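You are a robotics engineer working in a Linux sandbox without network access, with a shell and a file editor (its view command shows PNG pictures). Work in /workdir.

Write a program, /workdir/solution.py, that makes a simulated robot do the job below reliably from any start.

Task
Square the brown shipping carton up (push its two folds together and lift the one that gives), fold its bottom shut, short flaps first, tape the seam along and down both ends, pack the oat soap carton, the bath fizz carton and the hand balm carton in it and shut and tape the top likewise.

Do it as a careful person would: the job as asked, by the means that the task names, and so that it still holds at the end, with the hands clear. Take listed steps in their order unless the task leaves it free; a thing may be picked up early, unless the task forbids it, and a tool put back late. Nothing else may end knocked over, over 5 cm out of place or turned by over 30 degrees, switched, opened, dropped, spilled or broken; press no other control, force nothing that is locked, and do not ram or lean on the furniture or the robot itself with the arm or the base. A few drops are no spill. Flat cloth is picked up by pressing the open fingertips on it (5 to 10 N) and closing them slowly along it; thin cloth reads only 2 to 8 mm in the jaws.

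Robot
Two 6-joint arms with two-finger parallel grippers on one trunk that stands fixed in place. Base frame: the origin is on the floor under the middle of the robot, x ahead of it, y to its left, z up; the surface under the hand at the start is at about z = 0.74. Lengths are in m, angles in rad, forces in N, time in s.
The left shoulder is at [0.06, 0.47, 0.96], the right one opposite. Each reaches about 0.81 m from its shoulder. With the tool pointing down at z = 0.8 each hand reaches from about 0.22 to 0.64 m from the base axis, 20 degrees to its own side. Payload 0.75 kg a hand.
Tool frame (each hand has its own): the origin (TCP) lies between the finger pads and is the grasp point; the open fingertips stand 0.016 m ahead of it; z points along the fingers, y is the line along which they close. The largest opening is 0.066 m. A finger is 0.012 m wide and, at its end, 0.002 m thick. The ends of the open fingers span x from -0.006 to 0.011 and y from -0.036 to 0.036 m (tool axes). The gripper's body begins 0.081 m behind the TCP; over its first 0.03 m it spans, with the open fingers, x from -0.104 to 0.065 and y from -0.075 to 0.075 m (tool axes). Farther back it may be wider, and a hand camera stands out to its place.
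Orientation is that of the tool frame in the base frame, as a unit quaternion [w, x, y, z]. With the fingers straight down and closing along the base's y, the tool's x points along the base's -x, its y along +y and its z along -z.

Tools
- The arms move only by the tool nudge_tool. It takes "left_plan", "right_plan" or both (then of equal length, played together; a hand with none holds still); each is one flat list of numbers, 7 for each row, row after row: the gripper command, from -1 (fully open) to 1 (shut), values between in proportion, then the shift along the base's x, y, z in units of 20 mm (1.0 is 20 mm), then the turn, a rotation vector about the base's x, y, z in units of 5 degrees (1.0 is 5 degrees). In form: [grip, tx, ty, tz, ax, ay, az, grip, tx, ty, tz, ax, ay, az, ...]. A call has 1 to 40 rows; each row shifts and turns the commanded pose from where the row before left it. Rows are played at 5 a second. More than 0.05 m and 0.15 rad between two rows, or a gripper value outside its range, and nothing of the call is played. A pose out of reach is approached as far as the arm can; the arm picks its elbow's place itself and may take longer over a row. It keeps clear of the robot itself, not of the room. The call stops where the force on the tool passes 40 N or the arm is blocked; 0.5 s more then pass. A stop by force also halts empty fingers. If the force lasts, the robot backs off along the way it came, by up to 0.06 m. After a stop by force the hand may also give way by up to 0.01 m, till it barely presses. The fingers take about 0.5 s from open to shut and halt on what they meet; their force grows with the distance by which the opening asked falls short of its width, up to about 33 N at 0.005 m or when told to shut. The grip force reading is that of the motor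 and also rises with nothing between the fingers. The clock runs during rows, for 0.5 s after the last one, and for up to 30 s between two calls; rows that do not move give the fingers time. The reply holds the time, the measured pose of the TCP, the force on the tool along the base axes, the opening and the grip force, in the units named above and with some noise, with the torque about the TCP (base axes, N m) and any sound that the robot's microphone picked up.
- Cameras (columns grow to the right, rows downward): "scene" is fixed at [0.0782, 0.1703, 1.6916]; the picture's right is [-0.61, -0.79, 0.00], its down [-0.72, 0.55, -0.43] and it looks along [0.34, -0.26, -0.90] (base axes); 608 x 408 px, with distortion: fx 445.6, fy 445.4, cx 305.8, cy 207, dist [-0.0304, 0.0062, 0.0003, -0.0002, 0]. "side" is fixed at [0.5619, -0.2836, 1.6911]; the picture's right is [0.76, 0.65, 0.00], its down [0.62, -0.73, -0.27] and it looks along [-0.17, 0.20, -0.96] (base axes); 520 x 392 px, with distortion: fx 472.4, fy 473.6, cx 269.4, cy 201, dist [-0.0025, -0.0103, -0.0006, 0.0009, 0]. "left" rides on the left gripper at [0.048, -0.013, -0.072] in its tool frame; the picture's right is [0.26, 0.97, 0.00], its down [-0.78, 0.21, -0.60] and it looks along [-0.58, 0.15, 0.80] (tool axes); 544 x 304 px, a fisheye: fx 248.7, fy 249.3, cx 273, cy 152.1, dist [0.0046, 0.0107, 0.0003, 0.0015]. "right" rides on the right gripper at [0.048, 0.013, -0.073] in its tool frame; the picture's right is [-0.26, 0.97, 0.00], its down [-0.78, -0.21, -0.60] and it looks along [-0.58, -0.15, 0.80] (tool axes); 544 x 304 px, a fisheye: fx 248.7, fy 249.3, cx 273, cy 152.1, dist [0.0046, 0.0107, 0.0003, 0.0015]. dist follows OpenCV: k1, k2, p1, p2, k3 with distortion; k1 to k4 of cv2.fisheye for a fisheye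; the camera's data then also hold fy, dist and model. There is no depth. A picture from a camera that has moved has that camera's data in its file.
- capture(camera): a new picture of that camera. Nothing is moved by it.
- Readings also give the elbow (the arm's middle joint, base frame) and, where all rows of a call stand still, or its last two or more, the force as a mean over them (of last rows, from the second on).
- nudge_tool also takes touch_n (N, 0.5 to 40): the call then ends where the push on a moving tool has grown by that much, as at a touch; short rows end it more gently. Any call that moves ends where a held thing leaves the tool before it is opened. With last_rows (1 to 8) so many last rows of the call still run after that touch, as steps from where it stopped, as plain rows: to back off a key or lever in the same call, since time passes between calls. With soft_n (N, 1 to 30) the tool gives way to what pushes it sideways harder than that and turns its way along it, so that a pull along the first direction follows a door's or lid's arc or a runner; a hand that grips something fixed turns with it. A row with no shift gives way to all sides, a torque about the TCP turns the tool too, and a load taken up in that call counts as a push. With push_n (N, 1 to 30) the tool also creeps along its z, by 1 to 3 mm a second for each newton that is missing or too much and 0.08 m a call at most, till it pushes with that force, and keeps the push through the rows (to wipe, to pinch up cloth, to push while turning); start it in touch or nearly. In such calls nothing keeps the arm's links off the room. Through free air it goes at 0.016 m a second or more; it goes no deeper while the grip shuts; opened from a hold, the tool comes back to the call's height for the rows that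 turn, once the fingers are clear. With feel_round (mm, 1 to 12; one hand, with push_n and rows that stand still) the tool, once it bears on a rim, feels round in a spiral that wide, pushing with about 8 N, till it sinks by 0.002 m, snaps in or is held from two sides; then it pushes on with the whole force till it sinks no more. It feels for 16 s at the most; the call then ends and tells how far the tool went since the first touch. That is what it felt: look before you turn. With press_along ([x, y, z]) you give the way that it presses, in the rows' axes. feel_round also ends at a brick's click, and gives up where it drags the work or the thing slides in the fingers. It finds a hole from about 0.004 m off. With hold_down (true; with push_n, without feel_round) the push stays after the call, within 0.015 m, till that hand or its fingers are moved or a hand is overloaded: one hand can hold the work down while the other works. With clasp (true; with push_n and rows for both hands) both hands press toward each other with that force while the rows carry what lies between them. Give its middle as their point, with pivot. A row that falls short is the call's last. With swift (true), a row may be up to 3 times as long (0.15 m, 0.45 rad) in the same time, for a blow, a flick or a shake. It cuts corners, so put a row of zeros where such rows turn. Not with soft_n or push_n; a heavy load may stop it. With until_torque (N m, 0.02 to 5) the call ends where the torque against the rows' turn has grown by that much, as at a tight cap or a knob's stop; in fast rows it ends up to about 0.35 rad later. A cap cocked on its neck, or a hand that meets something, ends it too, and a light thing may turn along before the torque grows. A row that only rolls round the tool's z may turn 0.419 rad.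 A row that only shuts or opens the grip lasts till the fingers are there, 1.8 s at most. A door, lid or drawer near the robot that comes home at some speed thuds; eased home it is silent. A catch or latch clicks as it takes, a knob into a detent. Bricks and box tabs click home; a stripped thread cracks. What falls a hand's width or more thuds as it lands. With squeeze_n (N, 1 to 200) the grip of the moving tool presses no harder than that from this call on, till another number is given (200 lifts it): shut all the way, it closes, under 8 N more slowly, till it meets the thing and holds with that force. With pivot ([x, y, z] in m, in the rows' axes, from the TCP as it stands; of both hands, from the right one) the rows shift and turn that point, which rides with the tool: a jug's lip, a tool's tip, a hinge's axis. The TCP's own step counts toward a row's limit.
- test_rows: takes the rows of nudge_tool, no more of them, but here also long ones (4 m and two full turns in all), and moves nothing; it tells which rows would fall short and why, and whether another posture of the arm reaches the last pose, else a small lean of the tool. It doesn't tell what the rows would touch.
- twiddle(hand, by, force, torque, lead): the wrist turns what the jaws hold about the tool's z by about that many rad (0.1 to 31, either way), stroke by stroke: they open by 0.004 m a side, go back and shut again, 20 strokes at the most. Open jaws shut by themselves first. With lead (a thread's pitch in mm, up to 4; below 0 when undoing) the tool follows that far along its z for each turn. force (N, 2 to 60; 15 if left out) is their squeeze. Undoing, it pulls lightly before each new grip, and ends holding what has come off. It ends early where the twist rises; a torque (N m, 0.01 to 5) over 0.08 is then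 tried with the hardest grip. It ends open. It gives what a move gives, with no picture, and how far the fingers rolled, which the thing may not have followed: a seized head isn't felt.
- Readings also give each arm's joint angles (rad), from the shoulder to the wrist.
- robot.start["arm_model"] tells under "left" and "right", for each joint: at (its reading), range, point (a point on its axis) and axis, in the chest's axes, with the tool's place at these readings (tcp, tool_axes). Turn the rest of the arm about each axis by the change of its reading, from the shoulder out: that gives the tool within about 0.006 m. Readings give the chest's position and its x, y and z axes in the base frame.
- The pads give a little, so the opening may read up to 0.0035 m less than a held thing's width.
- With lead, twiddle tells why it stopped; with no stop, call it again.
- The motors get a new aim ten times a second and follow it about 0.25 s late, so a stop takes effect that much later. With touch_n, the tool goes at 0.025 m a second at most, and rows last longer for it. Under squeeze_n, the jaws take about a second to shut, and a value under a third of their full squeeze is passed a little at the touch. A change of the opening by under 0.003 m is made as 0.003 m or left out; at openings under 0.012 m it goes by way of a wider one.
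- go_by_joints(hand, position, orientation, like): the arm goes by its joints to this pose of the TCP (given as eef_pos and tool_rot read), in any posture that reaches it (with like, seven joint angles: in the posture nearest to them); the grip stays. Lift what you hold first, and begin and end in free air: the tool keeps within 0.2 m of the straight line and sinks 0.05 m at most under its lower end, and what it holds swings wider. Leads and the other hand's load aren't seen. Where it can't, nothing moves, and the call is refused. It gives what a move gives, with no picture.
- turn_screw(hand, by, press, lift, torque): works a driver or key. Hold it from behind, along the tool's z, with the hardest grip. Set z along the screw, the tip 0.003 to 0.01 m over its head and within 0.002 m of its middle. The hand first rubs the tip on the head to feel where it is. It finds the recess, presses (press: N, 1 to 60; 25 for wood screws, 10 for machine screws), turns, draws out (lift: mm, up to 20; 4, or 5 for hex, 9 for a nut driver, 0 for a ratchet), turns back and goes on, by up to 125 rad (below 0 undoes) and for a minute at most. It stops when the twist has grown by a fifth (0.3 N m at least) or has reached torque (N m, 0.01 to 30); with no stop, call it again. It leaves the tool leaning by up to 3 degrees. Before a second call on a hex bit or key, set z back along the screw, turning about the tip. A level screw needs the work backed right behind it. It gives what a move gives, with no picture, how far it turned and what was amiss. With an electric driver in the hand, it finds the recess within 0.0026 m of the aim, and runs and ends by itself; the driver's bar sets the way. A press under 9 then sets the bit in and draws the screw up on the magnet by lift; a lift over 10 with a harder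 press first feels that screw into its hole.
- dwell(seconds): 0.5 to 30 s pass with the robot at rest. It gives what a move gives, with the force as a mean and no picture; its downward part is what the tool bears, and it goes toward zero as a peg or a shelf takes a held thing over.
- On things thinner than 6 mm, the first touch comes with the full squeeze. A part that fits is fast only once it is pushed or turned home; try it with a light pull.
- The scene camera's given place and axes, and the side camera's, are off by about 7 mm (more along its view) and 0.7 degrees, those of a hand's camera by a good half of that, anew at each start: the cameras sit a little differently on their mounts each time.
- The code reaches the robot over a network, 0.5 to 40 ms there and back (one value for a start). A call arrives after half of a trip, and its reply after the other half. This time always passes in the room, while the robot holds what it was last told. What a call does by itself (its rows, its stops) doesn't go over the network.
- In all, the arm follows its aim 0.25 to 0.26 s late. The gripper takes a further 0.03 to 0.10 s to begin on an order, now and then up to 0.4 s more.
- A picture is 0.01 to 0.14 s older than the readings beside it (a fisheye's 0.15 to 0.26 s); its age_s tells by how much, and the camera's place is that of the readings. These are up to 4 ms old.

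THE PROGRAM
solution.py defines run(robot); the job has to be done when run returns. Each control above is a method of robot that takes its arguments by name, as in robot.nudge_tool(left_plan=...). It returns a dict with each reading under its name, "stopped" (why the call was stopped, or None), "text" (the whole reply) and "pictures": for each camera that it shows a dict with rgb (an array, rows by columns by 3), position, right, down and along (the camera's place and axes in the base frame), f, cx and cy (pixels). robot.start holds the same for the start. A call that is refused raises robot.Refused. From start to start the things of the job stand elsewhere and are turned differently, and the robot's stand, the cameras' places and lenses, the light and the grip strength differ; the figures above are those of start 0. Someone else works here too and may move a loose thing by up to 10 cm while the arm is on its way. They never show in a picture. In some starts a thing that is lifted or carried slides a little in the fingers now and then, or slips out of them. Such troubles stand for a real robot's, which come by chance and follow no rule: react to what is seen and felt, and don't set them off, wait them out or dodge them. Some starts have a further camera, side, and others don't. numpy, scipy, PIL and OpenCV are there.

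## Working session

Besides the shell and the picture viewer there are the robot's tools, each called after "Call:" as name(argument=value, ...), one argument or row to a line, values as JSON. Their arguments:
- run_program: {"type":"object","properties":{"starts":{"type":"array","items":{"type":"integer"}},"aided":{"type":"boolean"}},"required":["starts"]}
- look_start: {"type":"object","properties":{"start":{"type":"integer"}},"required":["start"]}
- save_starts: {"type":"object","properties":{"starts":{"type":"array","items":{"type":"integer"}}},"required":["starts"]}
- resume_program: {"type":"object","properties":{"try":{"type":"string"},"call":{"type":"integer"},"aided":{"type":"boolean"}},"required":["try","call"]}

Start 0 reads:
time: 0.0
left_eef_pos: [0.3781, 0.176, 1.0001]
left_tool_rot: [-0.006, 0.002, 1.0, 0.007]
left_wrist_force: [-0.3, 0.1, 0.8]
left_ft_torque: [0.02, -0.01, 0.01]
left_width: 0.066
left_grasp_force: 0.0
left_joint angles: [0.747, 0.274, 0.0, 1.407, -0.002, 1.478, 0.744]
left_elbow: [0.162, 0.3761, 1.233]
right_eef_pos: [0.2783, -0.0765, 1.0686]
right_tool_rot: [-0.002, -0.002, 1.0, -0.007]
right_wrist_force: [-0.9, -0.2, -0.3]
right_ft_torque: [0.02, 0.01, -0.01]
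right_width: 0.066
right_grasp_force: 0.0
right_joint angles: [1.065, 0.34, 0.0, 1.077, 0.0, 1.738, 1.061]
right_elbow: [0.136, -0.3331, 1.2231]
chest position: [0.0, -0.0, 0.9599]
chest axes: [[1.0, 0.0, 0.0], [0.0, 1.0, 0.0], [0.0, 0.0, 1.0]]
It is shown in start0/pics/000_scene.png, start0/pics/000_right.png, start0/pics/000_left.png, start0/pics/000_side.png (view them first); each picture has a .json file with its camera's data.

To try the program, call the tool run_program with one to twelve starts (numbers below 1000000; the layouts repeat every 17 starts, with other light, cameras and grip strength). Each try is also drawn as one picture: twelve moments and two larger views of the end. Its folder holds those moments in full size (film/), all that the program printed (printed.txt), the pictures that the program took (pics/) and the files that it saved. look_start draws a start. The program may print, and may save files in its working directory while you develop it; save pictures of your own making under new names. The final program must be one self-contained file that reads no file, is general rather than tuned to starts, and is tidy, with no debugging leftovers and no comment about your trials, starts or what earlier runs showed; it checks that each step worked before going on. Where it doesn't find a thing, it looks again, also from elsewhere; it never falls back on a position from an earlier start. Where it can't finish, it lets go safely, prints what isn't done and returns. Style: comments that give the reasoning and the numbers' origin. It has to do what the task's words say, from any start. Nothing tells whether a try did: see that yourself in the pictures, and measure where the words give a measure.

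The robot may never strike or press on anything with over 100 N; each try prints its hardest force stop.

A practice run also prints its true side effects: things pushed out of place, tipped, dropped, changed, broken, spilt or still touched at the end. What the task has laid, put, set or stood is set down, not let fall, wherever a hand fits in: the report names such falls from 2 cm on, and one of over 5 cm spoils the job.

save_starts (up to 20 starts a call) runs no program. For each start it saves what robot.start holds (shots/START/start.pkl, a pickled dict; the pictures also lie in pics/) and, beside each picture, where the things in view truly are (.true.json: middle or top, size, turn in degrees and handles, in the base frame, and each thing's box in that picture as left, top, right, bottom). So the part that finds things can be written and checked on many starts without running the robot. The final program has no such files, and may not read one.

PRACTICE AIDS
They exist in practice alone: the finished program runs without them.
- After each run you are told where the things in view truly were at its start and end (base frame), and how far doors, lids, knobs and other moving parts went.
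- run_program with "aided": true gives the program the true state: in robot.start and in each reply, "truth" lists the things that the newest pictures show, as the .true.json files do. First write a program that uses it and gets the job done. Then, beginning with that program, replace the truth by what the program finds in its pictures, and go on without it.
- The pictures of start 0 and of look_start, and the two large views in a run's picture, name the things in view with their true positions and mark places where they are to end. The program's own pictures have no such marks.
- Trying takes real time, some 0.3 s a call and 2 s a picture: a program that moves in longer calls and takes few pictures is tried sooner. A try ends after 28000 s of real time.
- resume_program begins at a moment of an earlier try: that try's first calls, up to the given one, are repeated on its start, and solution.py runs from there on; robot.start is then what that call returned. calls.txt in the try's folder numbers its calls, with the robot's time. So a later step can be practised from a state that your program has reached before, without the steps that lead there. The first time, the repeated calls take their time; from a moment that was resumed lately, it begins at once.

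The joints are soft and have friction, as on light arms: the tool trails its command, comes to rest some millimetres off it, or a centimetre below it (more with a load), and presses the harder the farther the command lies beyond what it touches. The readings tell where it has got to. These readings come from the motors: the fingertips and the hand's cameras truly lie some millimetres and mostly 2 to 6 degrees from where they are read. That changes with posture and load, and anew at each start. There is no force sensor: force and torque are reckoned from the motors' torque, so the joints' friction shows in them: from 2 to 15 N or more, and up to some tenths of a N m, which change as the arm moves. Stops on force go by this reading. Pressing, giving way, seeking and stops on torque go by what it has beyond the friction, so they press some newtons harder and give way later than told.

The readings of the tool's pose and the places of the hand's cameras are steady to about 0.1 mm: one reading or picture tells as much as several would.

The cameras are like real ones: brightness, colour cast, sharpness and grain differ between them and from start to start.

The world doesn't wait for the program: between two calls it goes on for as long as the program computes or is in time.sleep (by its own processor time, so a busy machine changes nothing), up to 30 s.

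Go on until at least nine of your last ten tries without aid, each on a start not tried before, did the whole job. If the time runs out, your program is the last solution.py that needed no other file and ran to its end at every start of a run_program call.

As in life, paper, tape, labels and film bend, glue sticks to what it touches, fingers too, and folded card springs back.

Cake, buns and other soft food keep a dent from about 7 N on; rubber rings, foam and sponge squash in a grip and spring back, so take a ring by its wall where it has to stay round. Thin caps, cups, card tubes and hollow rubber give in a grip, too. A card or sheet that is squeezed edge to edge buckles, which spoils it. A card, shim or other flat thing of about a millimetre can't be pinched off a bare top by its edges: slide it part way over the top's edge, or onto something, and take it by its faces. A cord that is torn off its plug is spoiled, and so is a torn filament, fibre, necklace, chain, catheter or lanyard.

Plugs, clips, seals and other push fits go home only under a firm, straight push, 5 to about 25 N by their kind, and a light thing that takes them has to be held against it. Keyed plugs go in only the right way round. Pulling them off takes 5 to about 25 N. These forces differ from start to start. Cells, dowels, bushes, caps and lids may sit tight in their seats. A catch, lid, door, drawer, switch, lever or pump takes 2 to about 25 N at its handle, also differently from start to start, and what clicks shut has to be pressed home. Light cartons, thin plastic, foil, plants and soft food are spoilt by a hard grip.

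```bash
cd /workdir; ls -laR . | head -50; for f in start0/pics/*.json; do echo $f; cat $f; echo; done; nproc; free -g; python3 -V
```

```text
.:
total 16
drwxr-xr-x  4 agent agent 4096 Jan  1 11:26 .
drwxr-xr-x 22 root  root  4096 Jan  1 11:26 ..
drwxr-xr-x  2 agent agent 4096 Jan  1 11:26 pics
drwxr-xr-x  3 agent agent 4096 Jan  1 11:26 start0

./pics:
total 8
drwxr-xr-x 2 agent agent 4096 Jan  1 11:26 .
drwxr-xr-x 4 agent agent 4096 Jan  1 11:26 ..

./start0:
total 12
drwxr-xr-x 3 agent agent 4096 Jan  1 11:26 .
drwxr-xr-x 4 agent agent 4096 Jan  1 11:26 ..
drwxr-xr-x 2 agent agent 4096 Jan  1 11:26 pics

./start0/pics:
total 1236
drwxr-xr-x 2 agent agent   4096 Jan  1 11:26 .
drwxr-xr-x 3 agent agent   4096 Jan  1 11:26 ..
-rw-r--r-- 1 agent agent    272 Jan  1  1970 000_left.json
-rw-r--r-- 1 agent agent 244408 Jan  1  1970 000_left.png
-rw-r--r-- 1 agent agent    275 Jan  1  1970 000_right.json
-rw-r--r-- 1 agent agent 242637 Jan  1  1970 000_right.png
-rw-r--r-- 1 agent agent    277 Jan  1  1970 000_scene.json
-rw-r--r-- 1 agent agent 419782 Jan  1  1970 000_scene.png
-rw-r--r-- 1 agent agent    277 Jan  1  1970 000_side.json
-rw-r--r-- 1 agent agent 326811 Jan  1  1970 000_side.png
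start0/pics/000_left.json
{"position": [0.3311, 0.1605, 1.0738], "right": [-0.2531, 0.9674, 0.0137], "down": [0.782, 0.1963, 0.5916], "along": [0.5696, 0.1604, -0.8061], "f": 248.7, "cx": 273.0, "cy": 152.1, "fy": 249.3, "dist": [0.0046, 0.0107, 0.0003, 0.0015], "model": "fisheye", "age_s": 0.215}
start0/pics/000_right.json
{"position": [0.2309, -0.0625, 1.1412], "right": [0.2528, 0.9674, -0.0153], "down": [0.7788, -0.194, 0.5966], "along": [0.5741, -0.1628, -0.8024], "f": 248.7, "cx": 273.0, "cy": 152.1, "fy": 249.3, "dist": [0.0046, 0.0107, 0.0003, 0.0015], "model": "fisheye", "age_s": 0.213}
start0/pics/000_scene.json
{"position": [0.0782, 0.1703, 1.6916], "right": [-0.612, -0.7909, 0.0], "down": [-0.7155, 0.5537, -0.4259], "along": [0.3369, -0.2607, -0.9047], "f": 445.6, "cx": 305.8, "cy": 207.0, "fy": 445.4, "dist": [-0.0304, 0.0062, 0.0003, -0.0002, 0], "model": "radial", "age_s": 0.053}
start0/pics/000_side.json
{"position": [0.5619, -0.2836, 1.6911], "right": [0.7614, 0.6482, 0.0], "down": [0.6244, -0.7334, -0.2687], "along": [-0.1742, 0.2046, -0.9632], "f": 472.4, "cx": 269.4, "cy": 201.0, "fy": 473.6, "dist": [-0.0025, -0.0103, -0.0006, 0.0009, 0], "model": "radial", "age_s": 0.03}
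2
               total        used        free      shared  buff/cache   available
Mem:               3           0           3           0           0           3
Swap:              0           0           0
Python 3.13.15
```

View /workdir/start0/pics/000_scene.png

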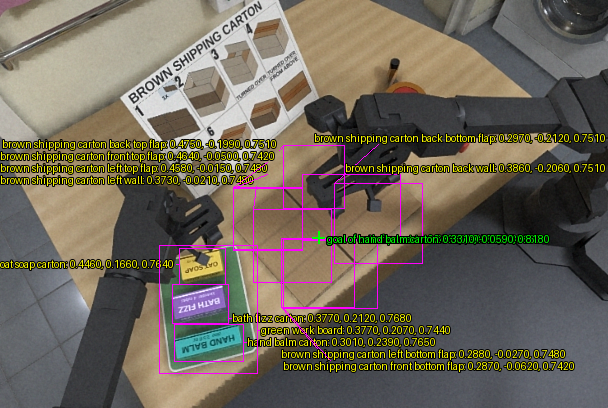

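View /workdir/start0/pics/000_side.png

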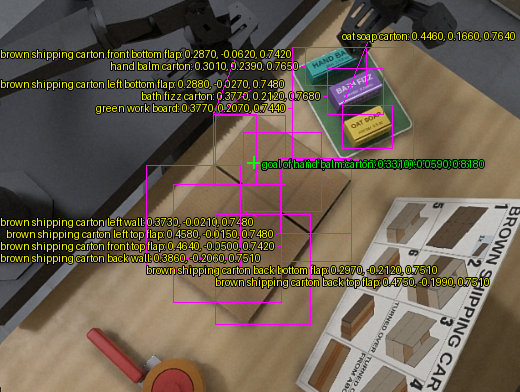

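View /workdir/start0/pics/000_left.png

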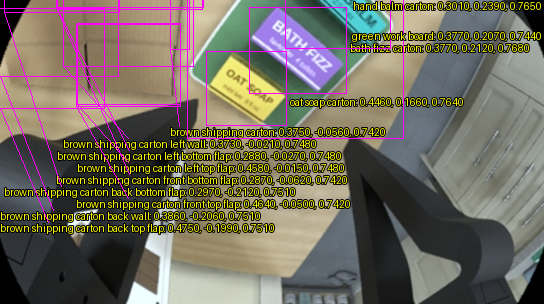

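View /workdir/start0/pics/000_right.png

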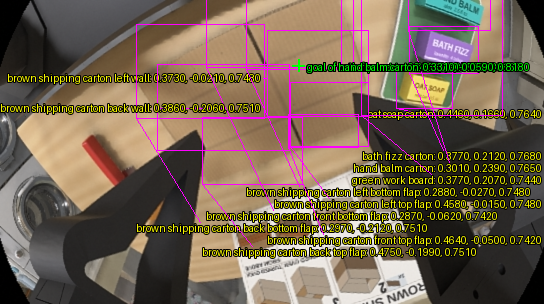

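Call:
save_starts(
  starts=[0,1,2,3,4,5,6,7,8,9,10,11,12,13,14,15,16],
)

```text
shots/0: start.pkl, pics/000_scene.true.json, pics/000_right.true.json, pics/000_left.true.json, pics/000_side.true.json
shots/1: start.pkl, pics/000_scene.true.json, pics/000_right.true.json, pics/000_left.true.json, pics/000_side.true.json
shots/2: start.pkl, pics/000_scene.true.json, pics/000_right.true.json, pics/000_left.true.json, pics/000_side.true.json
shots/3: start.pkl, pics/000_scene.true.json, pics/000_right.true.json, pics/000_left.true.json, pics/000_side.true.json
shots/4: start.pkl, pics/000_scene.true.json, pics/000_right.true.json, pics/000_left.true.json, pics/000_side.true.json
shots/5: start.pkl, pics/000_scene.true.json, pics/000_right.true.json, pics/000_left.true.json, pics/000_side.true.json
shots/6: start.pkl, pics/000_scene.true.json, pics/000_right.true.json, pics/000_left.true.json, pics/000_side.true.json
shots/7: start.pkl, pics/000_scene.true.json, pics/000_right.true.json, pics/000_left.true.json, pics/000_side.true.json
shots/8: start.pkl, pics/000_scene.true.json, pics/000_right.true.json, pics/000_left.true.json, pics/000_side.true.json
shots/9: start.pkl, pics/000_scene.true.json, pics/000_right.true.json, pics/000_left.true.json, pics/000_side.true.json
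shots/10: start.pkl, pics/000_scene.true.json, pics/000_right.true.json, pics/000_left.true.json, pics/000_side.true.json
shots/11: start.pkl, pics/000_scene.true.json, pics/000_right.true.json, pics/000_left.true.json, pics/000_side.true.json
shots/12: start.pkl, pics/000_scene.true.json, pics/000_right.true.json, pics/000_left.true.json, pics/000_side.true.json
shots/13: start.pkl, pics/000_scene.true.json, pics/000_right.true.json, pics/000_left.true.json, pics/000_side.true.json
shots/14: start.pkl, pics/000_scene.true.json, pics/000_right.true.json, pics/000_left.true.json, pics/000_side.true.json
shots/15: start.pkl, pics/000_scene.true.json, pics/000_right.true.json, pics/000_left.true.json, pics/000_side.true.json
shots/16: start.pkl, pics/000_scene.true.json, pics/000_right.true.json, pics/000_left.true.json, pics/000_side.true.json
```

```bash
cd /workdir; ls shots/0 shots/0/pics; cat shots/0/pics/000_scene.true.json; python3 -c "
import pickle
d=pickle.load(open('shots/0/start.pkl','rb'))
for k,v in d.items():
    if k=='pictures':
        for c,p in v.items():
            print(c,{a:(b if a!='rgb' else b.shape) for a,b in p.items()})
    else: print(k,v)
"; pip list 2>/dev/null
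```

```text
shots/0:
pics
start.pkl

shots/0/pics:
000_left.json
000_left.png
000_left.true.json
000_right.json
000_right.png
000_right.true.json
000_scene.json
000_scene.png
000_scene.true.json
000_side.json
000_side.png
000_side.true.json
{"time_s": 0.0, "things": [{"name": "brown shipping carton", "centre": [0.375, -0.056, 0.742], "size": [0.22, 0.101, 0.004], "yaw": -86.0, "tilt": 0, "foot_top_z": [0.74, 0.743]}, {"name": "oat soap carton", "centre": [0.446, 0.166, 0.764], "size": [0.086, 0.052, 0.032], "yaw": 67.0, "tilt": 0, "foot_top_z": [0.748, 0.78], "box": [179, 248, 225, 284]}, {"name": "brown shipping carton inside", "top": [0.331, -0.059, 0.818], "size": [0.208, 0.138], "yaw": -86.0}, {"name": "bath fizz carton", "centre": [0.377, 0.212, 0.768], "size": [0.104, 0.048, 0.04], "yaw": 67.0, "tilt": 0, "foot_top_z": [0.748, 0.788], "box": [172, 284, 228, 323]}, {"name": "hand balm carton", "centre": [0.301, 0.239, 0.765], "size": [0.128, 0.038, 0.034], "yaw": 67.0, "tilt": 0, "foot_top_z": [0.748, 0.782], "box": [174, 324, 243, 361]}, {"name": "green work board", "centre": [0.377, 0.207, 0.744], "size": [0.18, 0.24, 0.008], "yaw": 67.0, "tilt": 0, "foot_top_z": [0.74, 0.748], "box": [159, 245, 257, 373]}, {"name": "brown shipping carton left wall", "centre": [0.373, -0.021, 0.748], "moves": "turns", "axis": [-1.0, -0.07, 0.0], "pivot": [0.378, -0.096, 0.749], "now": 2.0, "shut_open": [90.0, 0.0], "box": [253, 209, 331, 282]}, {"name": "brown shipping carton left bottom flap", "centre": [0.288, -0.027, 0.748], "handles": [[0.26, -0.053, 0.749]], "moves": "turns", "axis": [0.07, -1.0, 0.03], "pivot": [0.326, -0.024, 0.748], "now": 0.0, "shut_open": [90.0, 0.0], "box": [281, 238, 354, 307]}, {"name": "brown shipping carton left top flap", "centre": [0.458, -0.015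, 0.748], "handles": [[0.487, -0.013, 0.748]], "moves": "turns", "axis": [-0.07, 1.0, -0.03], "pivot": [0.419, -0.018, 0.748], "now": 0.0, "shut_open": [90.0, 0.0], "box": [233, 188, 302, 250]}, {"name": "brown shipping carton front bottom flap", "centre": [0.287, -0.062, 0.742], "handles": [[0.255, -0.029, 0.742]], "moves": "turns", "axis": [-0.07, 1.0, 0.0], "pivot": [0.325, -0.06, 0.742], "now": 0.0, "shut_open": [90.0, 0.0], "box": [283, 239, 377, 308]}, {"name": "brown shipping carton back bottom flap", "centre": [0.297, -0.212, 0.751], "handles": [[0.27, -0.25, 0.751]], "moves": "turns", "axis": [0.07, -1.0, 0.0], "pivot": [0.335, -0.209, 0.751], "now": 0.0, "shut_open": [90.0, 0.0], "box": [334, 183, 422, 263]}, {"name": "brown shipping carton front top flap", "centre": [0.464, -0.05, 0.742], "handles": [[0.494, -0.048, 0.742]], "moves": "turns", "axis": [0.07, -1.0, 0.0], "pivot": [0.426, -0.053, 0.742], "now": 0.0, "shut_open": [90.0, 0.0], "box": [233, 187, 302, 249]}, {"name": "brown shipping carton back wall", "centre": [0.386, -0.206, 0.751], "moves": "turns", "axis": [-1.0, -0.07, 0.0], "pivot": [0.394, -0.315, 0.749], "now": 178.0, "shut_open": [90.0, 0.0], "box": [302, 174, 400, 240]}, {"name": "brown shipping carton back top flap", "centre": [0.475, -0.199, 0.751], "handles": [[0.504, -0.197, 0.751]], "moves": "turns", "axis": [-0.07, 1.0, 0.0], "pivot": [0.436, -0.202, 0.751], "now": 0.0, "shut_open": [90.0, 0.0], "box": [283, 145, 344, 208]}]}stopped None
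text time: 0.0
left_eef_pos: [0.3781, 0.176, 1.0001]
left_tool_rot: [-0.006, 0.002, 1.0, 0.007]
left_wrist_force: [-0.3, 0.1, 0.8]
left_ft_torque: [0.02, -0.01, 0.01]
left_width: 0.066
left_grasp_force: 0.0
left_joint angles: [0.747, 0.274, 0.0, 1.407, -0.002, 1.478, 0.744]
left_elbow: [0.162, 0.3761, 1.233]
right_eef_pos: [0.2783, -0.0765, 1.0686]
right_tool_rot: [-0.002, -0.002, 1.0, -0.007]
right_wrist_force: [-0.9, -0.2, -0.3]
right_ft_torque: [0.02, 0.01, -0.01]
right_width: 0.066
right_grasp_force: 0.0
right_joint angles: [1.065, 0.34, 0.0, 1.077, 0.0, 1.738, 1.061]
right_elbow: [0.136, -0.3331, 1.2231]
chest position: [0.0, -0.0, 0.9599]
chest axes: [[1.0, 0.0, 0.0], [0.0, 1.0, 0.0], [0.0, 0.0, 1.0]]
time 0.0
left_eef_pos [0.3781, 0.176, 1.0001]
left_tool_rot [-0.006, 0.002, 1.0, 0.007]
left_wrist_force [-0.3, 0.1, 0.8]
left_ft_torque [0.02, -0.01, 0.01]
left_width 0.066
left_grasp_force 0.0
left_joint angles [0.747, 0.274, 0.0, 1.407, -0.002, 1.478, 0.744]
left_elbow [0.162, 0.3761, 1.233]
right_eef_pos [0.2783, -0.0765, 1.0686]
right_tool_rot [-0.002, -0.002, 1.0, -0.007]
right_wrist_force [-0.9, -0.2, -0.3]
right_ft_torque [0.02, 0.01, -0.01]
right_width 0.066
right_grasp_force 0.0
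right_joint angles [1.065, 0.34, 0.0, 1.077, 0.0, 1.738, 1.061]
right_elbow [0.136, -0.3331, 1.2231]
chest position [0.0, -0.0, 0.9599]
chest axes [[1.0, 0.0, 0.0], [0.0, 1.0, 0.0], [0.0, 0.0, 1.0]]
scene {'position': array([0.0782, 0.1703, 1.6916]), 'right': array([-0.612 , -0.7909,  0.    ]), 'down': array([-0.7155,  0.5537, -0.4259]), 'along': array([ 0.3369, -0.2607, -0.9047]), 'f': 445.6, 'cx': 305.8, 'cy': 207.0, 'fy': 445.4, 'dist': array([-0.0304,  0.0062,  0.0003, -0.0002,  0.    ]), 'model': 'radial', 'age_s': 0.053, 'rgb': (408, 608, 3)}
right {'position': array([ 0.2309, -0.0625,  1.1412]), 'right': array([ 0.2528,  0.9674, -0.0153]), 'down': array([ 0.7788, -0.194 ,  0.5966]), 'along': array([ 0.5741, -0.1628, -0.8024]), 'f': 248.7, 'cx': 273.0, 'cy': 152.1, 'fy': 249.3, 'dist': array([0.0046, 0.0107, 0.0003, 0.0015]), 'model': 'fisheye', 'age_s': 0.213, 'rgb': (304, 544, 3)}
left {'position': array([0.3311, 0.1605, 1.0738]), 'right': array([-0.2531,  0.9674,  0.0137]), 'down': array([0.782 , 0.1963, 0.5916]), 'along': array([ 0.5696,  0.1604, -0.8061]), 'f': 248.7, 'cx': 273.0, 'cy': 152.1, 'fy': 249.3, 'dist': array([0.0046, 0.0107, 0.0003, 0.0015]), 'model': 'fisheye', 'age_s': 0.215, 'rgb': (304, 544, 3)}
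side {'position': array([ 0.5619, -0.2836,  1.6911]), 'right': array([0.7614, 0.6482, 0.    ]), 'down': array([ 0.6244, -0.7334, -0.2687]), 'along': array([-0.1742,  0.2046, -0.9632]), 'f': 472.4, 'cx': 269.4, 'cy': 201.0, 'fy': 473.6, 'dist': array([-0.0025, -0.0103, -0.0006,  0.0009,  0.    ]), 'model': 'radial', 'age_s': 0.03, 'rgb': (392, 520, 3)}
arm_model {'left': {'at': [0.74613, 0.27402, 0.0, 1.40656, -0.00122, 1.47899, 0.74281], 'range': [[-3.05433, 3.05433], [-1.81514, 1.22173], [0.0, 0.0], [0.03491, 3.10669], [-3.05433, 3.05433], [-1.8326, 2.19911], [-3.05433, 3.05433]], 'point': [[0.06, 0.47, -0.048], [0.06, 0.47, 0.0], [0.06, 0.47, 0.0], [0.1617, 0.376, 0.2727], [0.3077, 0.241, 0.2508], [0.3807, 0.1735, 0.2398], [0.3794, 0.1749, 0.1351]], 'axis': [[0.0, 0.0, -1.0], [0.6788, 0.7343, 0.0], [0.0, 0.0, 0.0], [0.6788, 0.7343, 0.0], [-0.7299, 0.6748, 0.1096], [0.6789, 0.7342, 0.0012], [0.0125, -0.0131, 0.9998]], 'slides': [False, False, False, False, False, False, False], 'tcp': [0.3782, 0.1762, 0.0401], 'tool_axes': [[-0.9999, 0.0027, 0.0117], [0.0029, 0.9999, 0.0131], [-0.0117, 0.0131, -0.9998]]}, 'right': {'at': [1.06483, 0.34104, 0.0, 1.07687, -0.00087, 1.73905, 1.06064], 'range': [[-3.05433, 3.05433], [-1.81514, 1.22173], [0.0, 0.0], [0.03491, 3.10669], [-3.05433, 3.05433], [-1.8326, 2.19911], [-3.05433, 3.05433]], 'point': [[0.06, -0.47, -0.0481], [0.06, -0.47, 0.0], [0.06, -0.47, 0.0], [0.1358, -0.3331, 0.2628], [0.2316, -0.1602, 0.2932], [0.2795, -0.0738, 0.3085], [0.2788, -0.0752, 0.2037]], 'axis': [[0.0, 0.0, 1.0], [-0.8747, 0.4846, 0.0], [0.0, 0.0, 0.0], [-0.8747, 0.4846, 0.0], [0.479, 0.8645, 0.1522], [-0.8747, 0.4847, -0.0008], [-0.0068, -0.0139, -0.9999]], 'slides': [False, False, False, False, False, False, False], 'tcp': [0.2782, -0.0765, 0.1087],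 'tool_axes': [[-1.0, -0.0034, 0.006], [-0.0034, 0.9999, -0.0138], [-0.006, -0.0139, -0.9999]]}}
```

```bash
cd /workdir; python3 -c "
import json,pickle,numpy as np
from PIL import Image
for s in range(17):
    d=pickle.load(open(f'shots/{s}/start.pkl','rb'))
    names={}
    for c in d['pictures']:
        t=json.load(open(f'shots/{s}/pics/000_{c}.true.json'))
        for th in t['things']: names[th['name']]=th
    print('START',s,list(d['pictures']),d['left_eef_pos'],d['right_eef_pos'],d['chest position'], d['pictures']['scene']['position'], d['pictures']['scene']['rgb'].shape)
    for n,th in names.items():
        if 'flap' in n or 'wall' in n: continue
        print('   ',{k:v for k,v in th.items() if k!='box'})
"; python3 -c "import scipy,cv2,numpy;print(scipy.__version__,cv2.__version__,numpy.__version__)"; python3 -c "import mujoco"; python3 -c "import matplotlib"; which gcc g++
```

```text
START 0 ['scene', 'right', 'left', 'side'] [0.3781, 0.176, 1.0001] [0.2783, -0.0765, 1.0686] [0.0, -0.0, 0.9599] [0.0782 0.1703 1.6916] (408, 608, 3)
    {'name': 'brown shipping carton', 'centre': [0.375, -0.056, 0.742], 'size': [0.22, 0.101, 0.004], 'yaw': -86.0, 'tilt': 0, 'foot_top_z': [0.74, 0.743]}
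    {'name': 'oat soap carton', 'centre': [0.446, 0.166, 0.764], 'size': [0.086, 0.052, 0.032], 'yaw': 67.0, 'tilt': 0, 'foot_top_z': [0.748, 0.78]}
    {'name': 'brown shipping carton inside', 'top': [0.331, -0.059, 0.818], 'size': [0.208, 0.138], 'yaw': -86.0}
    {'name': 'bath fizz carton', 'centre': [0.377, 0.212, 0.768], 'size': [0.104, 0.048, 0.04], 'yaw': 67.0, 'tilt': 0, 'foot_top_z': [0.748, 0.788]}
    {'name': 'hand balm carton', 'centre': [0.301, 0.239, 0.765], 'size': [0.128, 0.038, 0.034], 'yaw': 67.0, 'tilt': 0, 'foot_top_z': [0.748, 0.782]}
    {'name': 'green work board', 'centre': [0.377, 0.207, 0.744], 'size': [0.18, 0.24, 0.008], 'yaw': 67.0, 'tilt': 0, 'foot_top_z': [0.74, 0.748]}
START 1 ['scene', 'right', 'left', 'side'] [0.3455, 0.0694, 1.0163] [0.3926, -0.2092, 1.01] [-0.0001, -0.0001, 0.96] [ 0.1558 -1.2222  1.4013] (408, 608, 3)
    {'name': 'brown shipping carton', 'centre': [0.395, -0.142, 0.742], 'size': [0.22, 0.101, 0.004], 'yaw': -52.0, 'tilt': 0, 'foot_top_z': [0.74, 0.743]}
    {'name': 'oat soap carton', 'centre': [0.567, 0.205, 0.764], 'size': [0.086, 0.052, 0.032], 'yaw': 145.0, 'tilt': 0, 'foot_top_z': [0.748, 0.78]}
    {'name': 'brown shipping carton inside', 'top': [0.36, -0.17, 0.818], 'size': [0.208, 0.138], 'yaw': -52.0}
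    {'name': 'bath fizz carton', 'centre': [0.507, 0.147, 0.768], 'size': [0.104, 0.048, 0.04], 'yaw': 145.0, 'tilt': 0, 'foot_top_z': [0.748, 0.788]}
    {'name': 'hand balm carton', 'centre': [0.465, 0.078, 0.765], 'size': [0.128, 0.038, 0.034], 'yaw': 145.0, 'tilt': 0, 'foot_top_z': [0.748, 0.782]}
START 2 ['scene', 'right', 'left', 'side'] [0.3487, 0.0487, 0.9927] [0.4117, -0.3402, 0.9999] [-0.0001, 0.0, 0.96] [ 0.1532 -0.4219  1.7502] (408, 608, 3)
    {'name': 'brown shipping carton', 'centre': [0.308, -0.238, 0.742], 'size': [0.22, 0.101, 0.004], 'yaw': -69.0, 'tilt': 0, 'foot_top_z': [0.74, 0.743]}
    {'name': 'oat soap carton', 'centre': [0.34, 0.063, 0.764], 'size': [0.086, 0.052, 0.032], 'yaw': -76.0, 'tilt': 0, 'foot_top_z': [0.748, 0.78]}
    {'name': 'brown shipping carton inside', 'top': [0.267, -0.254, 0.818], 'size': [0.208, 0.138], 'yaw': -69.0}
    {'name': 'bath fizz carton', 'centre': [0.423, 0.069, 0.768], 'size': [0.104, 0.048, 0.04], 'yaw': -76.0, 'tilt': 0, 'foot_top_z': [0.748, 0.788]}
    {'name': 'hand balm carton', 'centre': [0.499, 0.093, 0.765], 'size': [0.128, 0.038, 0.034], 'yaw': -76.0, 'tilt': 0, 'foot_top_z': [0.748, 0.782]}
    {'name': 'green work board', 'centre': [0.42, 0.073, 0.744], 'size': [0.18, 0.24, 0.008], 'yaw': -76.0, 'tilt': 0, 'foot_top_z': [0.74, 0.748]}
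    {'name': 'carton leaflet', 'centre': [0.664, -0.302, 0.873], 'size': [0.42, 0.193, 0.265], 'yaw': -95.0, 'tilt': 0, 'foot_top_z': [0.74, 1.005]}
    {'name': 'red tape gun', 'centre': [0.328, -0.621, 0.769], 'size': [0.307, 0.125, 0.058], 'yaw': 7.0, 'tilt': 0, 'foot_top_z': [0.74, 0.798], 'handles': [[0.238, -0.65, 0.769]]}
START 3 ['scene', 'right', 'left', 'side'] [0.2768, 0.082, 1.0511] [0.4015, -0.2663, 0.9746] [0.0001, 0.0001, 0.9601] [ 0.3228 -0.9527  1.1191] (408, 608, 3)
    {'name': 'oat soap carton', 'centre': [0.607, 0.169, 0.764], 'size': [0.086, 0.052, 0.032], 'yaw': 93.0, 'tilt': 0, 'foot_top_z': [0.748, 0.78]}
    {'name': 'brown shipping carton inside', 'top': [0.396, -0.159, 0.818], 'size': [0.208, 0.138], 'yaw': -111.0}
    {'name': 'bath fizz carton', 'centre': [0.524, 0.18, 0.768], 'size': [0.104, 0.048, 0.04], 'yaw': 93.0, 'tilt': 0, 'foot_top_z': [0.748, 0.788]}
    {'name': 'hand balm carton', 'centre': [0.444, 0.17, 0.765], 'size': [0.128, 0.038, 0.034], 'yaw': 93.0, 'tilt': 0, 'foot_top_z': [0.748, 0.782]}
    {'name': 'carton leaflet', 'centre': [0.715, -0.208, 0.873], 'size': [0.42, 0.193, 0.265], 'yaw': -79.0, 'tilt': 0, 'foot_top_z': [0.74, 1.005]}
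START 4 ['scene', 'right', 'left', 'side'] [0.2767, 0.0829, 1.075] [0.4235, -0.291, 0.9933] [0.0001, -0.0, 0.96] [ 0.1413 -1.2588  1.0856] (408, 608, 3)
    {'name': 'oat soap carton', 'centre': [0.487, 0.091, 0.764], 'size': [0.086, 0.052, 0.032], 'yaw': 71.0, 'tilt': 0, 'foot_top_z': [0.748, 0.78]}
    {'name': 'brown shipping carton inside', 'top': [0.448, -0.212, 0.818], 'size': [0.208, 0.138], 'yaw': -84.0}
    {'name': 'bath fizz carton', 'centre': [0.414, 0.132, 0.768], 'size': [0.104, 0.048, 0.04], 'yaw': 71.0, 'tilt': 0, 'foot_top_z': [0.748, 0.788]}
    {'name': 'hand balm carton', 'centre': [0.337, 0.153, 0.765], 'size': [0.128, 0.038, 0.034], 'yaw': 71.0, 'tilt': 0, 'foot_top_z': [0.748, 0.782]}
    {'name': 'green work board', 'centre': [0.414, 0.127, 0.744], 'size': [0.18, 0.24, 0.008], 'yaw': 71.0, 'tilt': 0, 'foot_top_z': [0.74, 0.748]}
    {'name': 'red tape gun', 'centre': [0.423, -0.605, 0.769], 'size': [0.307, 0.125, 0.058], 'yaw': 6.0, 'tilt': 0, 'foot_top_z': [0.74, 0.798], 'handles': [[0.332, -0.631, 0.769]]}
START 5 ['scene', 'right', 'left', 'side'] [0.342, 0.085, 0.9976] [0.3781, -0.2326, 1.0065] [0.0001, -0.0001, 0.9602] [-0.0119 -0.7218  1.2353] (408, 608, 3)
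    {'name': 'oat soap carton', 'centre': [0.558, 0.116, 0.764], 'size': [0.086, 0.052, 0.032], 'yaw': 107.0, 'tilt': 0, 'foot_top_z': [0.748, 0.78]}
    {'name': 'brown shipping carton inside', 'top': [0.454, -0.197, 0.818], 'size': [0.208, 0.138], 'yaw': -85.0}
    {'name': 'bath fizz carton', 'centre': [0.475, 0.106, 0.768], 'size': [0.104, 0.048, 0.04], 'yaw': 107.0, 'tilt': 0, 'foot_top_z': [0.748, 0.788]}
    {'name': 'hand balm carton', 'centre': [0.4, 0.078, 0.765], 'size': [0.128, 0.038, 0.034], 'yaw': 107.0, 'tilt': 0, 'foot_top_z': [0.748, 0.782]}
    {'name': 'green work board', 'centre': [0.478, 0.102, 0.744], 'size': [0.18, 0.24, 0.008], 'yaw': 107.0, 'tilt': 0, 'foot_top_z': [0.74, 0.748]}
START 6 ['scene', 'right', 'left', 'side'] [0.288, -0.0036, 0.9988] [0.4345, -0.4025, 1.076] [0.0001, 0.0002, 0.96] [ 0.0442 -0.9112  1.2182] (408, 608, 3)
    {'name': 'brown shipping carton', 'centre': [0.362, -0.246, 0.742], 'size': [0.22, 0.101, 0.004], 'yaw': -79.0, 'tilt': 0, 'foot_top_z': [0.74, 0.743]}
    {'name': 'oat soap carton', 'centre': [0.33, 0.123, 0.764], 'size': [0.086, 0.052, 0.032], 'yaw': -120.0, 'tilt': 0, 'foot_top_z': [0.748, 0.78]}
    {'name': 'brown shipping carton inside', 'top': [0.318, -0.255, 0.818], 'size': [0.208, 0.138], 'yaw': -79.0}
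    {'name': 'bath fizz carton', 'centre': [0.393, 0.069, 0.768], 'size': [0.104, 0.048, 0.04], 'yaw': -120.0, 'tilt': 0, 'foot_top_z': [0.748, 0.788]}
    {'name': 'hand balm carton', 'centre': [0.465, 0.032, 0.765], 'size': [0.128, 0.038, 0.034], 'yaw': -120.0, 'tilt': 0, 'foot_top_z': [0.748, 0.782]}
    {'name': 'green work board', 'centre': [0.394, 0.074, 0.744], 'size': [0.18, 0.24, 0.008], 'yaw': -120.0, 'tilt': 0, 'foot_top_z': [0.74, 0.748]}
    {'name': 'carton leaflet', 'centre': [0.665, -0.308, 0.873], 'size': [0.42, 0.193, 0.265], 'yaw': -90.0, 'tilt': 0, 'foot_top_z': [0.74, 1.005]}
START 7 ['scene', 'right', 'left', 'side'] [0.3377, 0.1014, 0.9854] [0.4198, -0.229, 0.9939] [0.0001, -0.0, 0.9599] [-0.1462  0.4844  1.0892] (408, 608, 3)
    {'name': 'brown shipping carton', 'centre': [0.453, -0.164, 0.742], 'size': [0.22, 0.101, 0.004], 'yaw': -102.0, 'tilt': 0, 'foot_top_z': [0.74, 0.743]}
    {'name': 'oat soap carton', 'centre': [0.479, 0.094, 0.764], 'size': [0.086, 0.052, 0.032], 'yaw': 75.0, 'tilt': 0, 'foot_top_z': [0.748, 0.78]}
    {'name': 'brown shipping carton inside', 'top': [0.409, -0.155, 0.818], 'size': [0.208, 0.138], 'yaw': -102.0}
    {'name': 'bath fizz carton', 'centre': [0.404, 0.13, 0.768], 'size': [0.104, 0.048, 0.04], 'yaw': 75.0, 'tilt': 0, 'foot_top_z': [0.748, 0.788]}
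    {'name': 'hand balm carton', 'centre': [0.325, 0.146, 0.765], 'size': [0.128, 0.038, 0.034], 'yaw': 75.0, 'tilt': 0, 'foot_top_z': [0.748, 0.782]}
    {'name': 'green work board', 'centre': [0.404, 0.125, 0.744], 'size': [0.18, 0.24, 0.008], 'yaw': 75.0, 'tilt': 0, 'foot_top_z': [0.74, 0.748]}
    {'name': 'carton leaflet', 'centre': [0.69, -0.206, 0.873], 'size': [0.42, 0.193, 0.265], 'yaw': -92.0, 'tilt': 0, 'foot_top_z': [0.74, 1.005]}
START 8 ['scene', 'right', 'left', 'side'] [0.3748, 0.1836, 1.007] [0.275, -0.087, 1.0737] [-0.0, -0.0, 0.9599] [ 0.132  -0.7938  1.2043] (408, 608, 3)
    {'name': 'brown shipping carton', 'centre': [0.401, -0.083, 0.742], 'size': [0.22, 0.101, 0.004], 'yaw': -76.0, 'tilt': 0, 'foot_top_z': [0.74, 0.743]}
    {'name': 'oat soap carton', 'centre': [0.41, 0.243, 0.764], 'size': [0.086, 0.052, 0.032], 'yaw': -52.0, 'tilt': 0, 'foot_top_z': [0.748, 0.78]}
    {'name': 'brown shipping carton inside', 'top': [0.358, -0.094, 0.818], 'size': [0.208, 0.138], 'yaw': -76.0}
    {'name': 'bath fizz carton', 'centre': [0.484, 0.281, 0.768], 'size': [0.104, 0.048, 0.04], 'yaw': -52.0, 'tilt': 0, 'foot_top_z': [0.748, 0.788]}
    {'name': 'hand balm carton', 'centre': [0.545, 0.334, 0.765], 'size': [0.128, 0.038, 0.034], 'yaw': -52.0, 'tilt': 0, 'foot_top_z': [0.748, 0.782]}
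    {'name': 'green work board', 'centre': [0.48, 0.284, 0.744], 'size': [0.18, 0.24, 0.008], 'yaw': -52.0, 'tilt': 0, 'foot_top_z': [0.74, 0.748]}
START 9 ['scene', 'right', 'left', 'side'] [0.3467, 0.0629, 1.0123] [0.3725, -0.188, 0.97] [-0.0001, -0.0001, 0.9599] [ 0.5571 -0.0579  1.7413] (408, 608, 3)
    {'name': 'brown shipping carton', 'centre': [0.43, -0.189, 0.742], 'size': [0.22, 0.101, 0.004], 'yaw': -95.0, 'tilt': 0, 'foot_top_z': [0.74, 0.743]}
    {'name': 'oat soap carton', 'centre': [0.419, 0.216, 0.764], 'size': [0.086, 0.052, 0.032], 'yaw': 149.0, 'tilt': 0, 'foot_top_z': [0.748, 0.78]}
    {'name': 'brown shipping carton inside', 'top': [0.386, -0.185, 0.818], 'size': [0.208, 0.138], 'yaw': -95.0}
    {'name': 'bath fizz carton', 'centre': [0.364, 0.153, 0.768], 'size': [0.104, 0.048, 0.04], 'yaw': 149.0, 'tilt': 0, 'foot_top_z': [0.748, 0.788]}
    {'name': 'hand balm carton', 'centre': [0.327, 0.082, 0.765], 'size': [0.128, 0.038, 0.034], 'yaw': 149.0, 'tilt': 0, 'foot_top_z': [0.748, 0.782]}
    {'name': 'green work board', 'centre': [0.369, 0.152, 0.744], 'size': [0.18, 0.24, 0.008], 'yaw': 149.0, 'tilt': 0, 'foot_top_z': [0.74, 0.748]}
    {'name': 'carton leaflet', 'centre': [0.692, -0.198, 0.873], 'size': [0.42, 0.193, 0.265], 'yaw': -106.0, 'tilt': 0, 'foot_top_z': [0.74, 1.005]}
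    {'name': 'red tape gun', 'centre': [0.409, -0.575, 0.769], 'size': [0.307, 0.125, 0.058], 'yaw': 1.0, 'tilt': 0, 'foot_top_z': [0.74, 0.798], 'handles': [[0.316, -0.594, 0.769]]}
START 10 ['scene', 'right', 'left', 'side'] [0.3281, 0.1288, 1.054] [0.3355, -0.1088, 0.9899] [0.0001, -0.0001, 0.9599] [ 0.574  -0.2339  1.7179] (408, 608, 3)
    {'name': 'oat soap carton', 'centre': [0.345, 0.274, 0.764], 'size': [0.086, 0.052, 0.032], 'yaw': -126.0, 'tilt': 0, 'foot_top_z': [0.748, 0.78]}
    {'name': 'brown shipping carton inside', 'top': [0.396, -0.111, 0.819], 'size': [0.208, 0.138], 'yaw': -95.0}
    {'name': 'bath fizz carton', 'centre': [0.402, 0.214, 0.768], 'size': [0.104, 0.048, 0.04], 'yaw': -126.0, 'tilt': 0, 'foot_top_z': [0.748, 0.788]}
    {'name': 'hand balm carton', 'centre': [0.47, 0.171, 0.765], 'size': [0.128, 0.038, 0.034], 'yaw': -126.0, 'tilt': 0, 'foot_top_z': [0.748, 0.782]}
    {'name': 'green work board', 'centre': [0.403, 0.219, 0.744], 'size': [0.18, 0.24, 0.008], 'yaw': -126.0, 'tilt': 0, 'foot_top_z': [0.74, 0.748]}
    {'name': 'carton leaflet', 'centre': [0.72, -0.123, 0.873], 'size': [0.42, 0.193, 0.265], 'yaw': -75.0, 'tilt': 0, 'foot_top_z': [0.74, 1.005]}
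START 11 ['scene', 'right', 'left', 'side'] [0.3311, 0.1202, 1.0501] [0.3686, -0.1955, 1.0299] [0.0, 0.0, 0.96] [-0.1405  0.4437  1.1364] (408, 608, 3)
    {'name': 'brown shipping carton', 'centre': [0.444, -0.161, 0.742], 'size': [0.22, 0.101, 0.004], 'yaw': -120.0, 'tilt': 0, 'foot_top_z': [0.74, 0.743]}
    {'name': 'oat soap carton', 'centre': [0.303, 0.085, 0.764], 'size': [0.086, 0.052, 0.032], 'yaw': -73.0, 'tilt': 0, 'foot_top_z': [0.748, 0.78]}
    {'name': 'brown shipping carton inside', 'top': [0.405, -0.139, 0.818], 'size': [0.208, 0.138], 'yaw': -120.0}
    {'name': 'bath fizz carton', 'centre': [0.386, 0.095, 0.768], 'size': [0.104, 0.048, 0.04], 'yaw': -73.0, 'tilt': 0, 'foot_top_z': [0.748, 0.788]}
    {'name': 'hand balm carton', 'centre': [0.46, 0.124, 0.765], 'size': [0.128, 0.038, 0.034], 'yaw': -73.0, 'tilt': 0, 'foot_top_z': [0.748, 0.782]}
    {'name': 'green work board', 'centre': [0.382, 0.1, 0.744], 'size': [0.18, 0.24, 0.008], 'yaw': -73.0, 'tilt': 0, 'foot_top_z': [0.74, 0.748]}
    {'name': 'carton leaflet', 'centre': [0.707, -0.169, 0.873], 'size': [0.42, 0.193, 0.265], 'yaw': -92.0, 'tilt': 0, 'foot_top_z': [0.74, 1.005]}
START 12 ['scene', 'right', 'left', 'side'] [0.3335, 0.1153, 1.0161] [0.4012, -0.2045, 0.9944] [-0.0001, 0.0001, 0.9599] [0.1284 0.9347 1.3692] (408, 608, 3)
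    {'name': 'brown shipping carton', 'centre': [0.453, -0.174, 0.742], 'size': [0.22, 0.101, 0.004], 'yaw': -102.0, 'tilt': 0, 'foot_top_z': [0.74, 0.743]}
    {'name': 'oat soap carton', 'centre': [0.42, 0.045, 0.764], 'size': [0.086, 0.052, 0.032], 'yaw': -25.0, 'tilt': 0, 'foot_top_z': [0.748, 0.78]}
    {'name': 'brown shipping carton inside', 'top': [0.41, -0.165, 0.818], 'size': [0.208, 0.138], 'yaw': -102.0}
    {'name': 'bath fizz carton', 'centre': [0.468, 0.113, 0.768], 'size': [0.104, 0.048, 0.04], 'yaw': -25.0, 'tilt': 0, 'foot_top_z': [0.748, 0.788]}
    {'name': 'hand balm carton', 'centre': [0.497, 0.188, 0.765], 'size': [0.128, 0.038, 0.034], 'yaw': -25.0, 'tilt': 0, 'foot_top_z': [0.748, 0.782]}
    {'name': 'green work board', 'centre': [0.462, 0.114, 0.744], 'size': [0.18, 0.24, 0.008], 'yaw': -25.0, 'tilt': 0, 'foot_top_z': [0.74, 0.748]}
    {'name': 'carton leaflet', 'centre': [0.766, -0.213, 0.873], 'size': [0.42, 0.193, 0.265], 'yaw': -106.0, 'tilt': 0, 'foot_top_z': [0.74, 1.005]}
START 13 ['scene', 'right', 'left', 'side'] [0.2713, 0.0988, 1.0654] [0.3134, -0.1623, 1.0599] [0.0001, 0.0002, 0.96] [0.2404 0.0647 1.7169] (408, 608, 3)
    {'name': 'oat soap carton', 'centre': [0.352, 0.143, 0.764], 'size': [0.086, 0.052, 0.032], 'yaw': -63.0, 'tilt': 0, 'foot_top_z': [0.748, 0.78]}
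    {'name': 'brown shipping carton inside', 'top': [0.427, -0.095, 0.818], 'size': [0.208, 0.138], 'yaw': -104.0}
    {'name': 'bath fizz carton', 'centre': [0.432, 0.166, 0.768], 'size': [0.104, 0.048, 0.04], 'yaw': -63.0, 'tilt': 0, 'foot_top_z': [0.748, 0.788]}
    {'name': 'hand balm carton', 'centre': [0.501, 0.207, 0.765], 'size': [0.128, 0.038, 0.034], 'yaw': -63.0, 'tilt': 0, 'foot_top_z': [0.748, 0.782]}
    {'name': 'green work board', 'centre': [0.427, 0.17, 0.744], 'size': [0.18, 0.24, 0.008], 'yaw': -63.0, 'tilt': 0, 'foot_top_z': [0.74, 0.748]}
START 14 ['scene', 'right', 'left', 'side'] [0.3449, 0.0728, 1.0254] [0.3953, -0.3247, 1.0732] [0.0, 0.0001, 0.9602] [0.1989 0.6619 1.1574] (408, 608, 3)
    {'name': 'brown shipping carton', 'centre': [0.431, -0.242, 0.742], 'size': [0.22, 0.101, 0.004], 'yaw': -113.0, 'tilt': 0, 'foot_top_z': [0.74, 0.743]}
    {'name': 'oat soap carton', 'centre': [0.467, 0.181, 0.764], 'size': [0.086, 0.052, 0.032], 'yaw': 133.0, 'tilt': 0, 'foot_top_z': [0.748, 0.78]}
    {'name': 'brown shipping carton inside', 'top': [0.39, -0.225, 0.818], 'size': [0.208, 0.138], 'yaw': -113.0}
    {'name': 'bath fizz carton', 'centre': [0.397, 0.136, 0.768], 'size': [0.104, 0.048, 0.04], 'yaw': 133.0, 'tilt': 0, 'foot_top_z': [0.748, 0.788]}
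    {'name': 'hand balm carton', 'centre': [0.342, 0.077, 0.765], 'size': [0.128, 0.038, 0.034], 'yaw': 133.0, 'tilt': 0, 'foot_top_z': [0.748, 0.782]}
    {'name': 'green work board', 'centre': [0.402, 0.133, 0.744], 'size': [0.18, 0.24, 0.008], 'yaw': 133.0, 'tilt': 0, 'foot_top_z': [0.74, 0.748]}
    {'name': 'red tape gun', 'centre': [0.474, -0.603, 0.769], 'size': [0.307, 0.125, 0.058], 'yaw': 26.0, 'tilt': 0, 'foot_top_z': [0.74, 0.798], 'handles': [[0.397, -0.659, 0.769]]}
START 15 ['scene', 'right', 'left', 'side'] [0.3857, 0.1565, 0.9671] [0.3758, -0.1806, 0.9911] [-0.0001, -0.0002, 0.9601] [0.2703 1.1176 1.2818] (408, 608, 3)
    {'name': 'brown shipping carton', 'centre': [0.343, -0.114, 0.742], 'size': [0.22, 0.101, 0.004], 'yaw': -117.0, 'tilt': 0, 'foot_top_z': [0.74, 0.743]}
    {'name': 'oat soap carton', 'centre': [0.345, 0.173, 0.764], 'size': [0.086, 0.052, 0.032], 'yaw': -71.0, 'tilt': 0, 'foot_top_z': [0.748, 0.78]}
    {'name': 'brown shipping carton inside', 'top': [0.303, -0.094, 0.818], 'size': [0.208, 0.138], 'yaw': -117.0}
    {'name': 'bath fizz carton', 'centre': [0.427, 0.185, 0.768], 'size': [0.104, 0.048, 0.04], 'yaw': -71.0, 'tilt': 0, 'foot_top_z': [0.748, 0.788]}
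    {'name': 'hand balm carton', 'centre': [0.501, 0.215, 0.765], 'size': [0.128, 0.038, 0.034], 'yaw': -71.0, 'tilt': 0, 'foot_top_z': [0.748, 0.782]}
    {'name': 'green work board', 'centre': [0.424, 0.189, 0.744], 'size': [0.18, 0.24, 0.008], 'yaw': -71.0, 'tilt': 0, 'foot_top_z': [0.74, 0.748]}
    {'name': 'carton leaflet', 'centre': [0.61, -0.245, 0.873], 'size': [0.42, 0.193, 0.265], 'yaw': -89.0, 'tilt': 0, 'foot_top_z': [0.74, 1.005]}
START 16 ['scene', 'right', 'left', 'side'] [0.2775, 0.0801, 1.0567] [0.3487, -0.2295, 1.0743] [0.0001, 0.0002, 0.9601] [ 0.0773 -0.3298  1.6916] (408, 608, 3)
    {'name': 'brown shipping carton', 'centre': [0.347, -0.189, 0.742], 'size': [0.22, 0.101, 0.004], 'yaw': -97.0, 'tilt': 0, 'foot_top_z': [0.74, 0.743]}
    {'name': 'oat soap carton', 'centre': [0.523, 0.086, 0.764], 'size': [0.086, 0.052, 0.032], 'yaw': 82.0, 'tilt': 0, 'foot_top_z': [0.748, 0.78]}
    {'name': 'brown shipping carton inside', 'top': [0.303, -0.184, 0.818], 'size': [0.208, 0.138], 'yaw': -97.0}
    {'name': 'bath fizz carton', 'centre': [0.444, 0.112, 0.768], 'size': [0.104, 0.048, 0.04], 'yaw': 82.0, 'tilt': 0, 'foot_top_z': [0.748, 0.788]}
    {'name': 'hand balm carton', 'centre': [0.364, 0.119, 0.765], 'size': [0.128, 0.038, 0.034], 'yaw': 82.0, 'tilt': 0, 'foot_top_z': [0.748, 0.782]}
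    {'name': 'green work board', 'centre': [0.445, 0.107, 0.744], 'size': [0.18, 0.24, 0.008], 'yaw': 82.0, 'tilt': 0, 'foot_top_z': [0.74, 0.748]}
    {'name': 'carton leaflet', 'centre': [0.641, -0.271, 0.873], 'size': [0.42, 0.193, 0.265], 'yaw': -98.0, 'tilt': 0, 'foot_top_z': [0.74, 1.005]}
1.16.1 4.12.0 2.3.5Traceback (most recent call last):
  File "<string>", line 1, in <module>
    import matplotlib
ModuleNotFoundError: No module named 'matplotlib'
which: no gcc in (/usr/local/sbin:/usr/local/bin:/usr/sbin:/usr/bin:/sbin:/bin)
which: no g++ in (/usr/local/sbin:/usr/local/bin:/usr/sbin:/usr/bin:/sbin:/bin)
```

```bash
cd /workdir; mkdir -p v; python3 -c "
import pickle,numpy as np,cv2
d=pickle.load(open('shots/0/start.pkl','rb'))
for c in d['pictures']:
    im=d['pictures'][c]['rgb']
    cv2.imwrite(f'v/s0_{c}.png',cv2.resize(im[...,::-1],None,fx=2.5,fy=2.5,interpolation=cv2.INTER_CUBIC))
"
```

```text
(no output)
```

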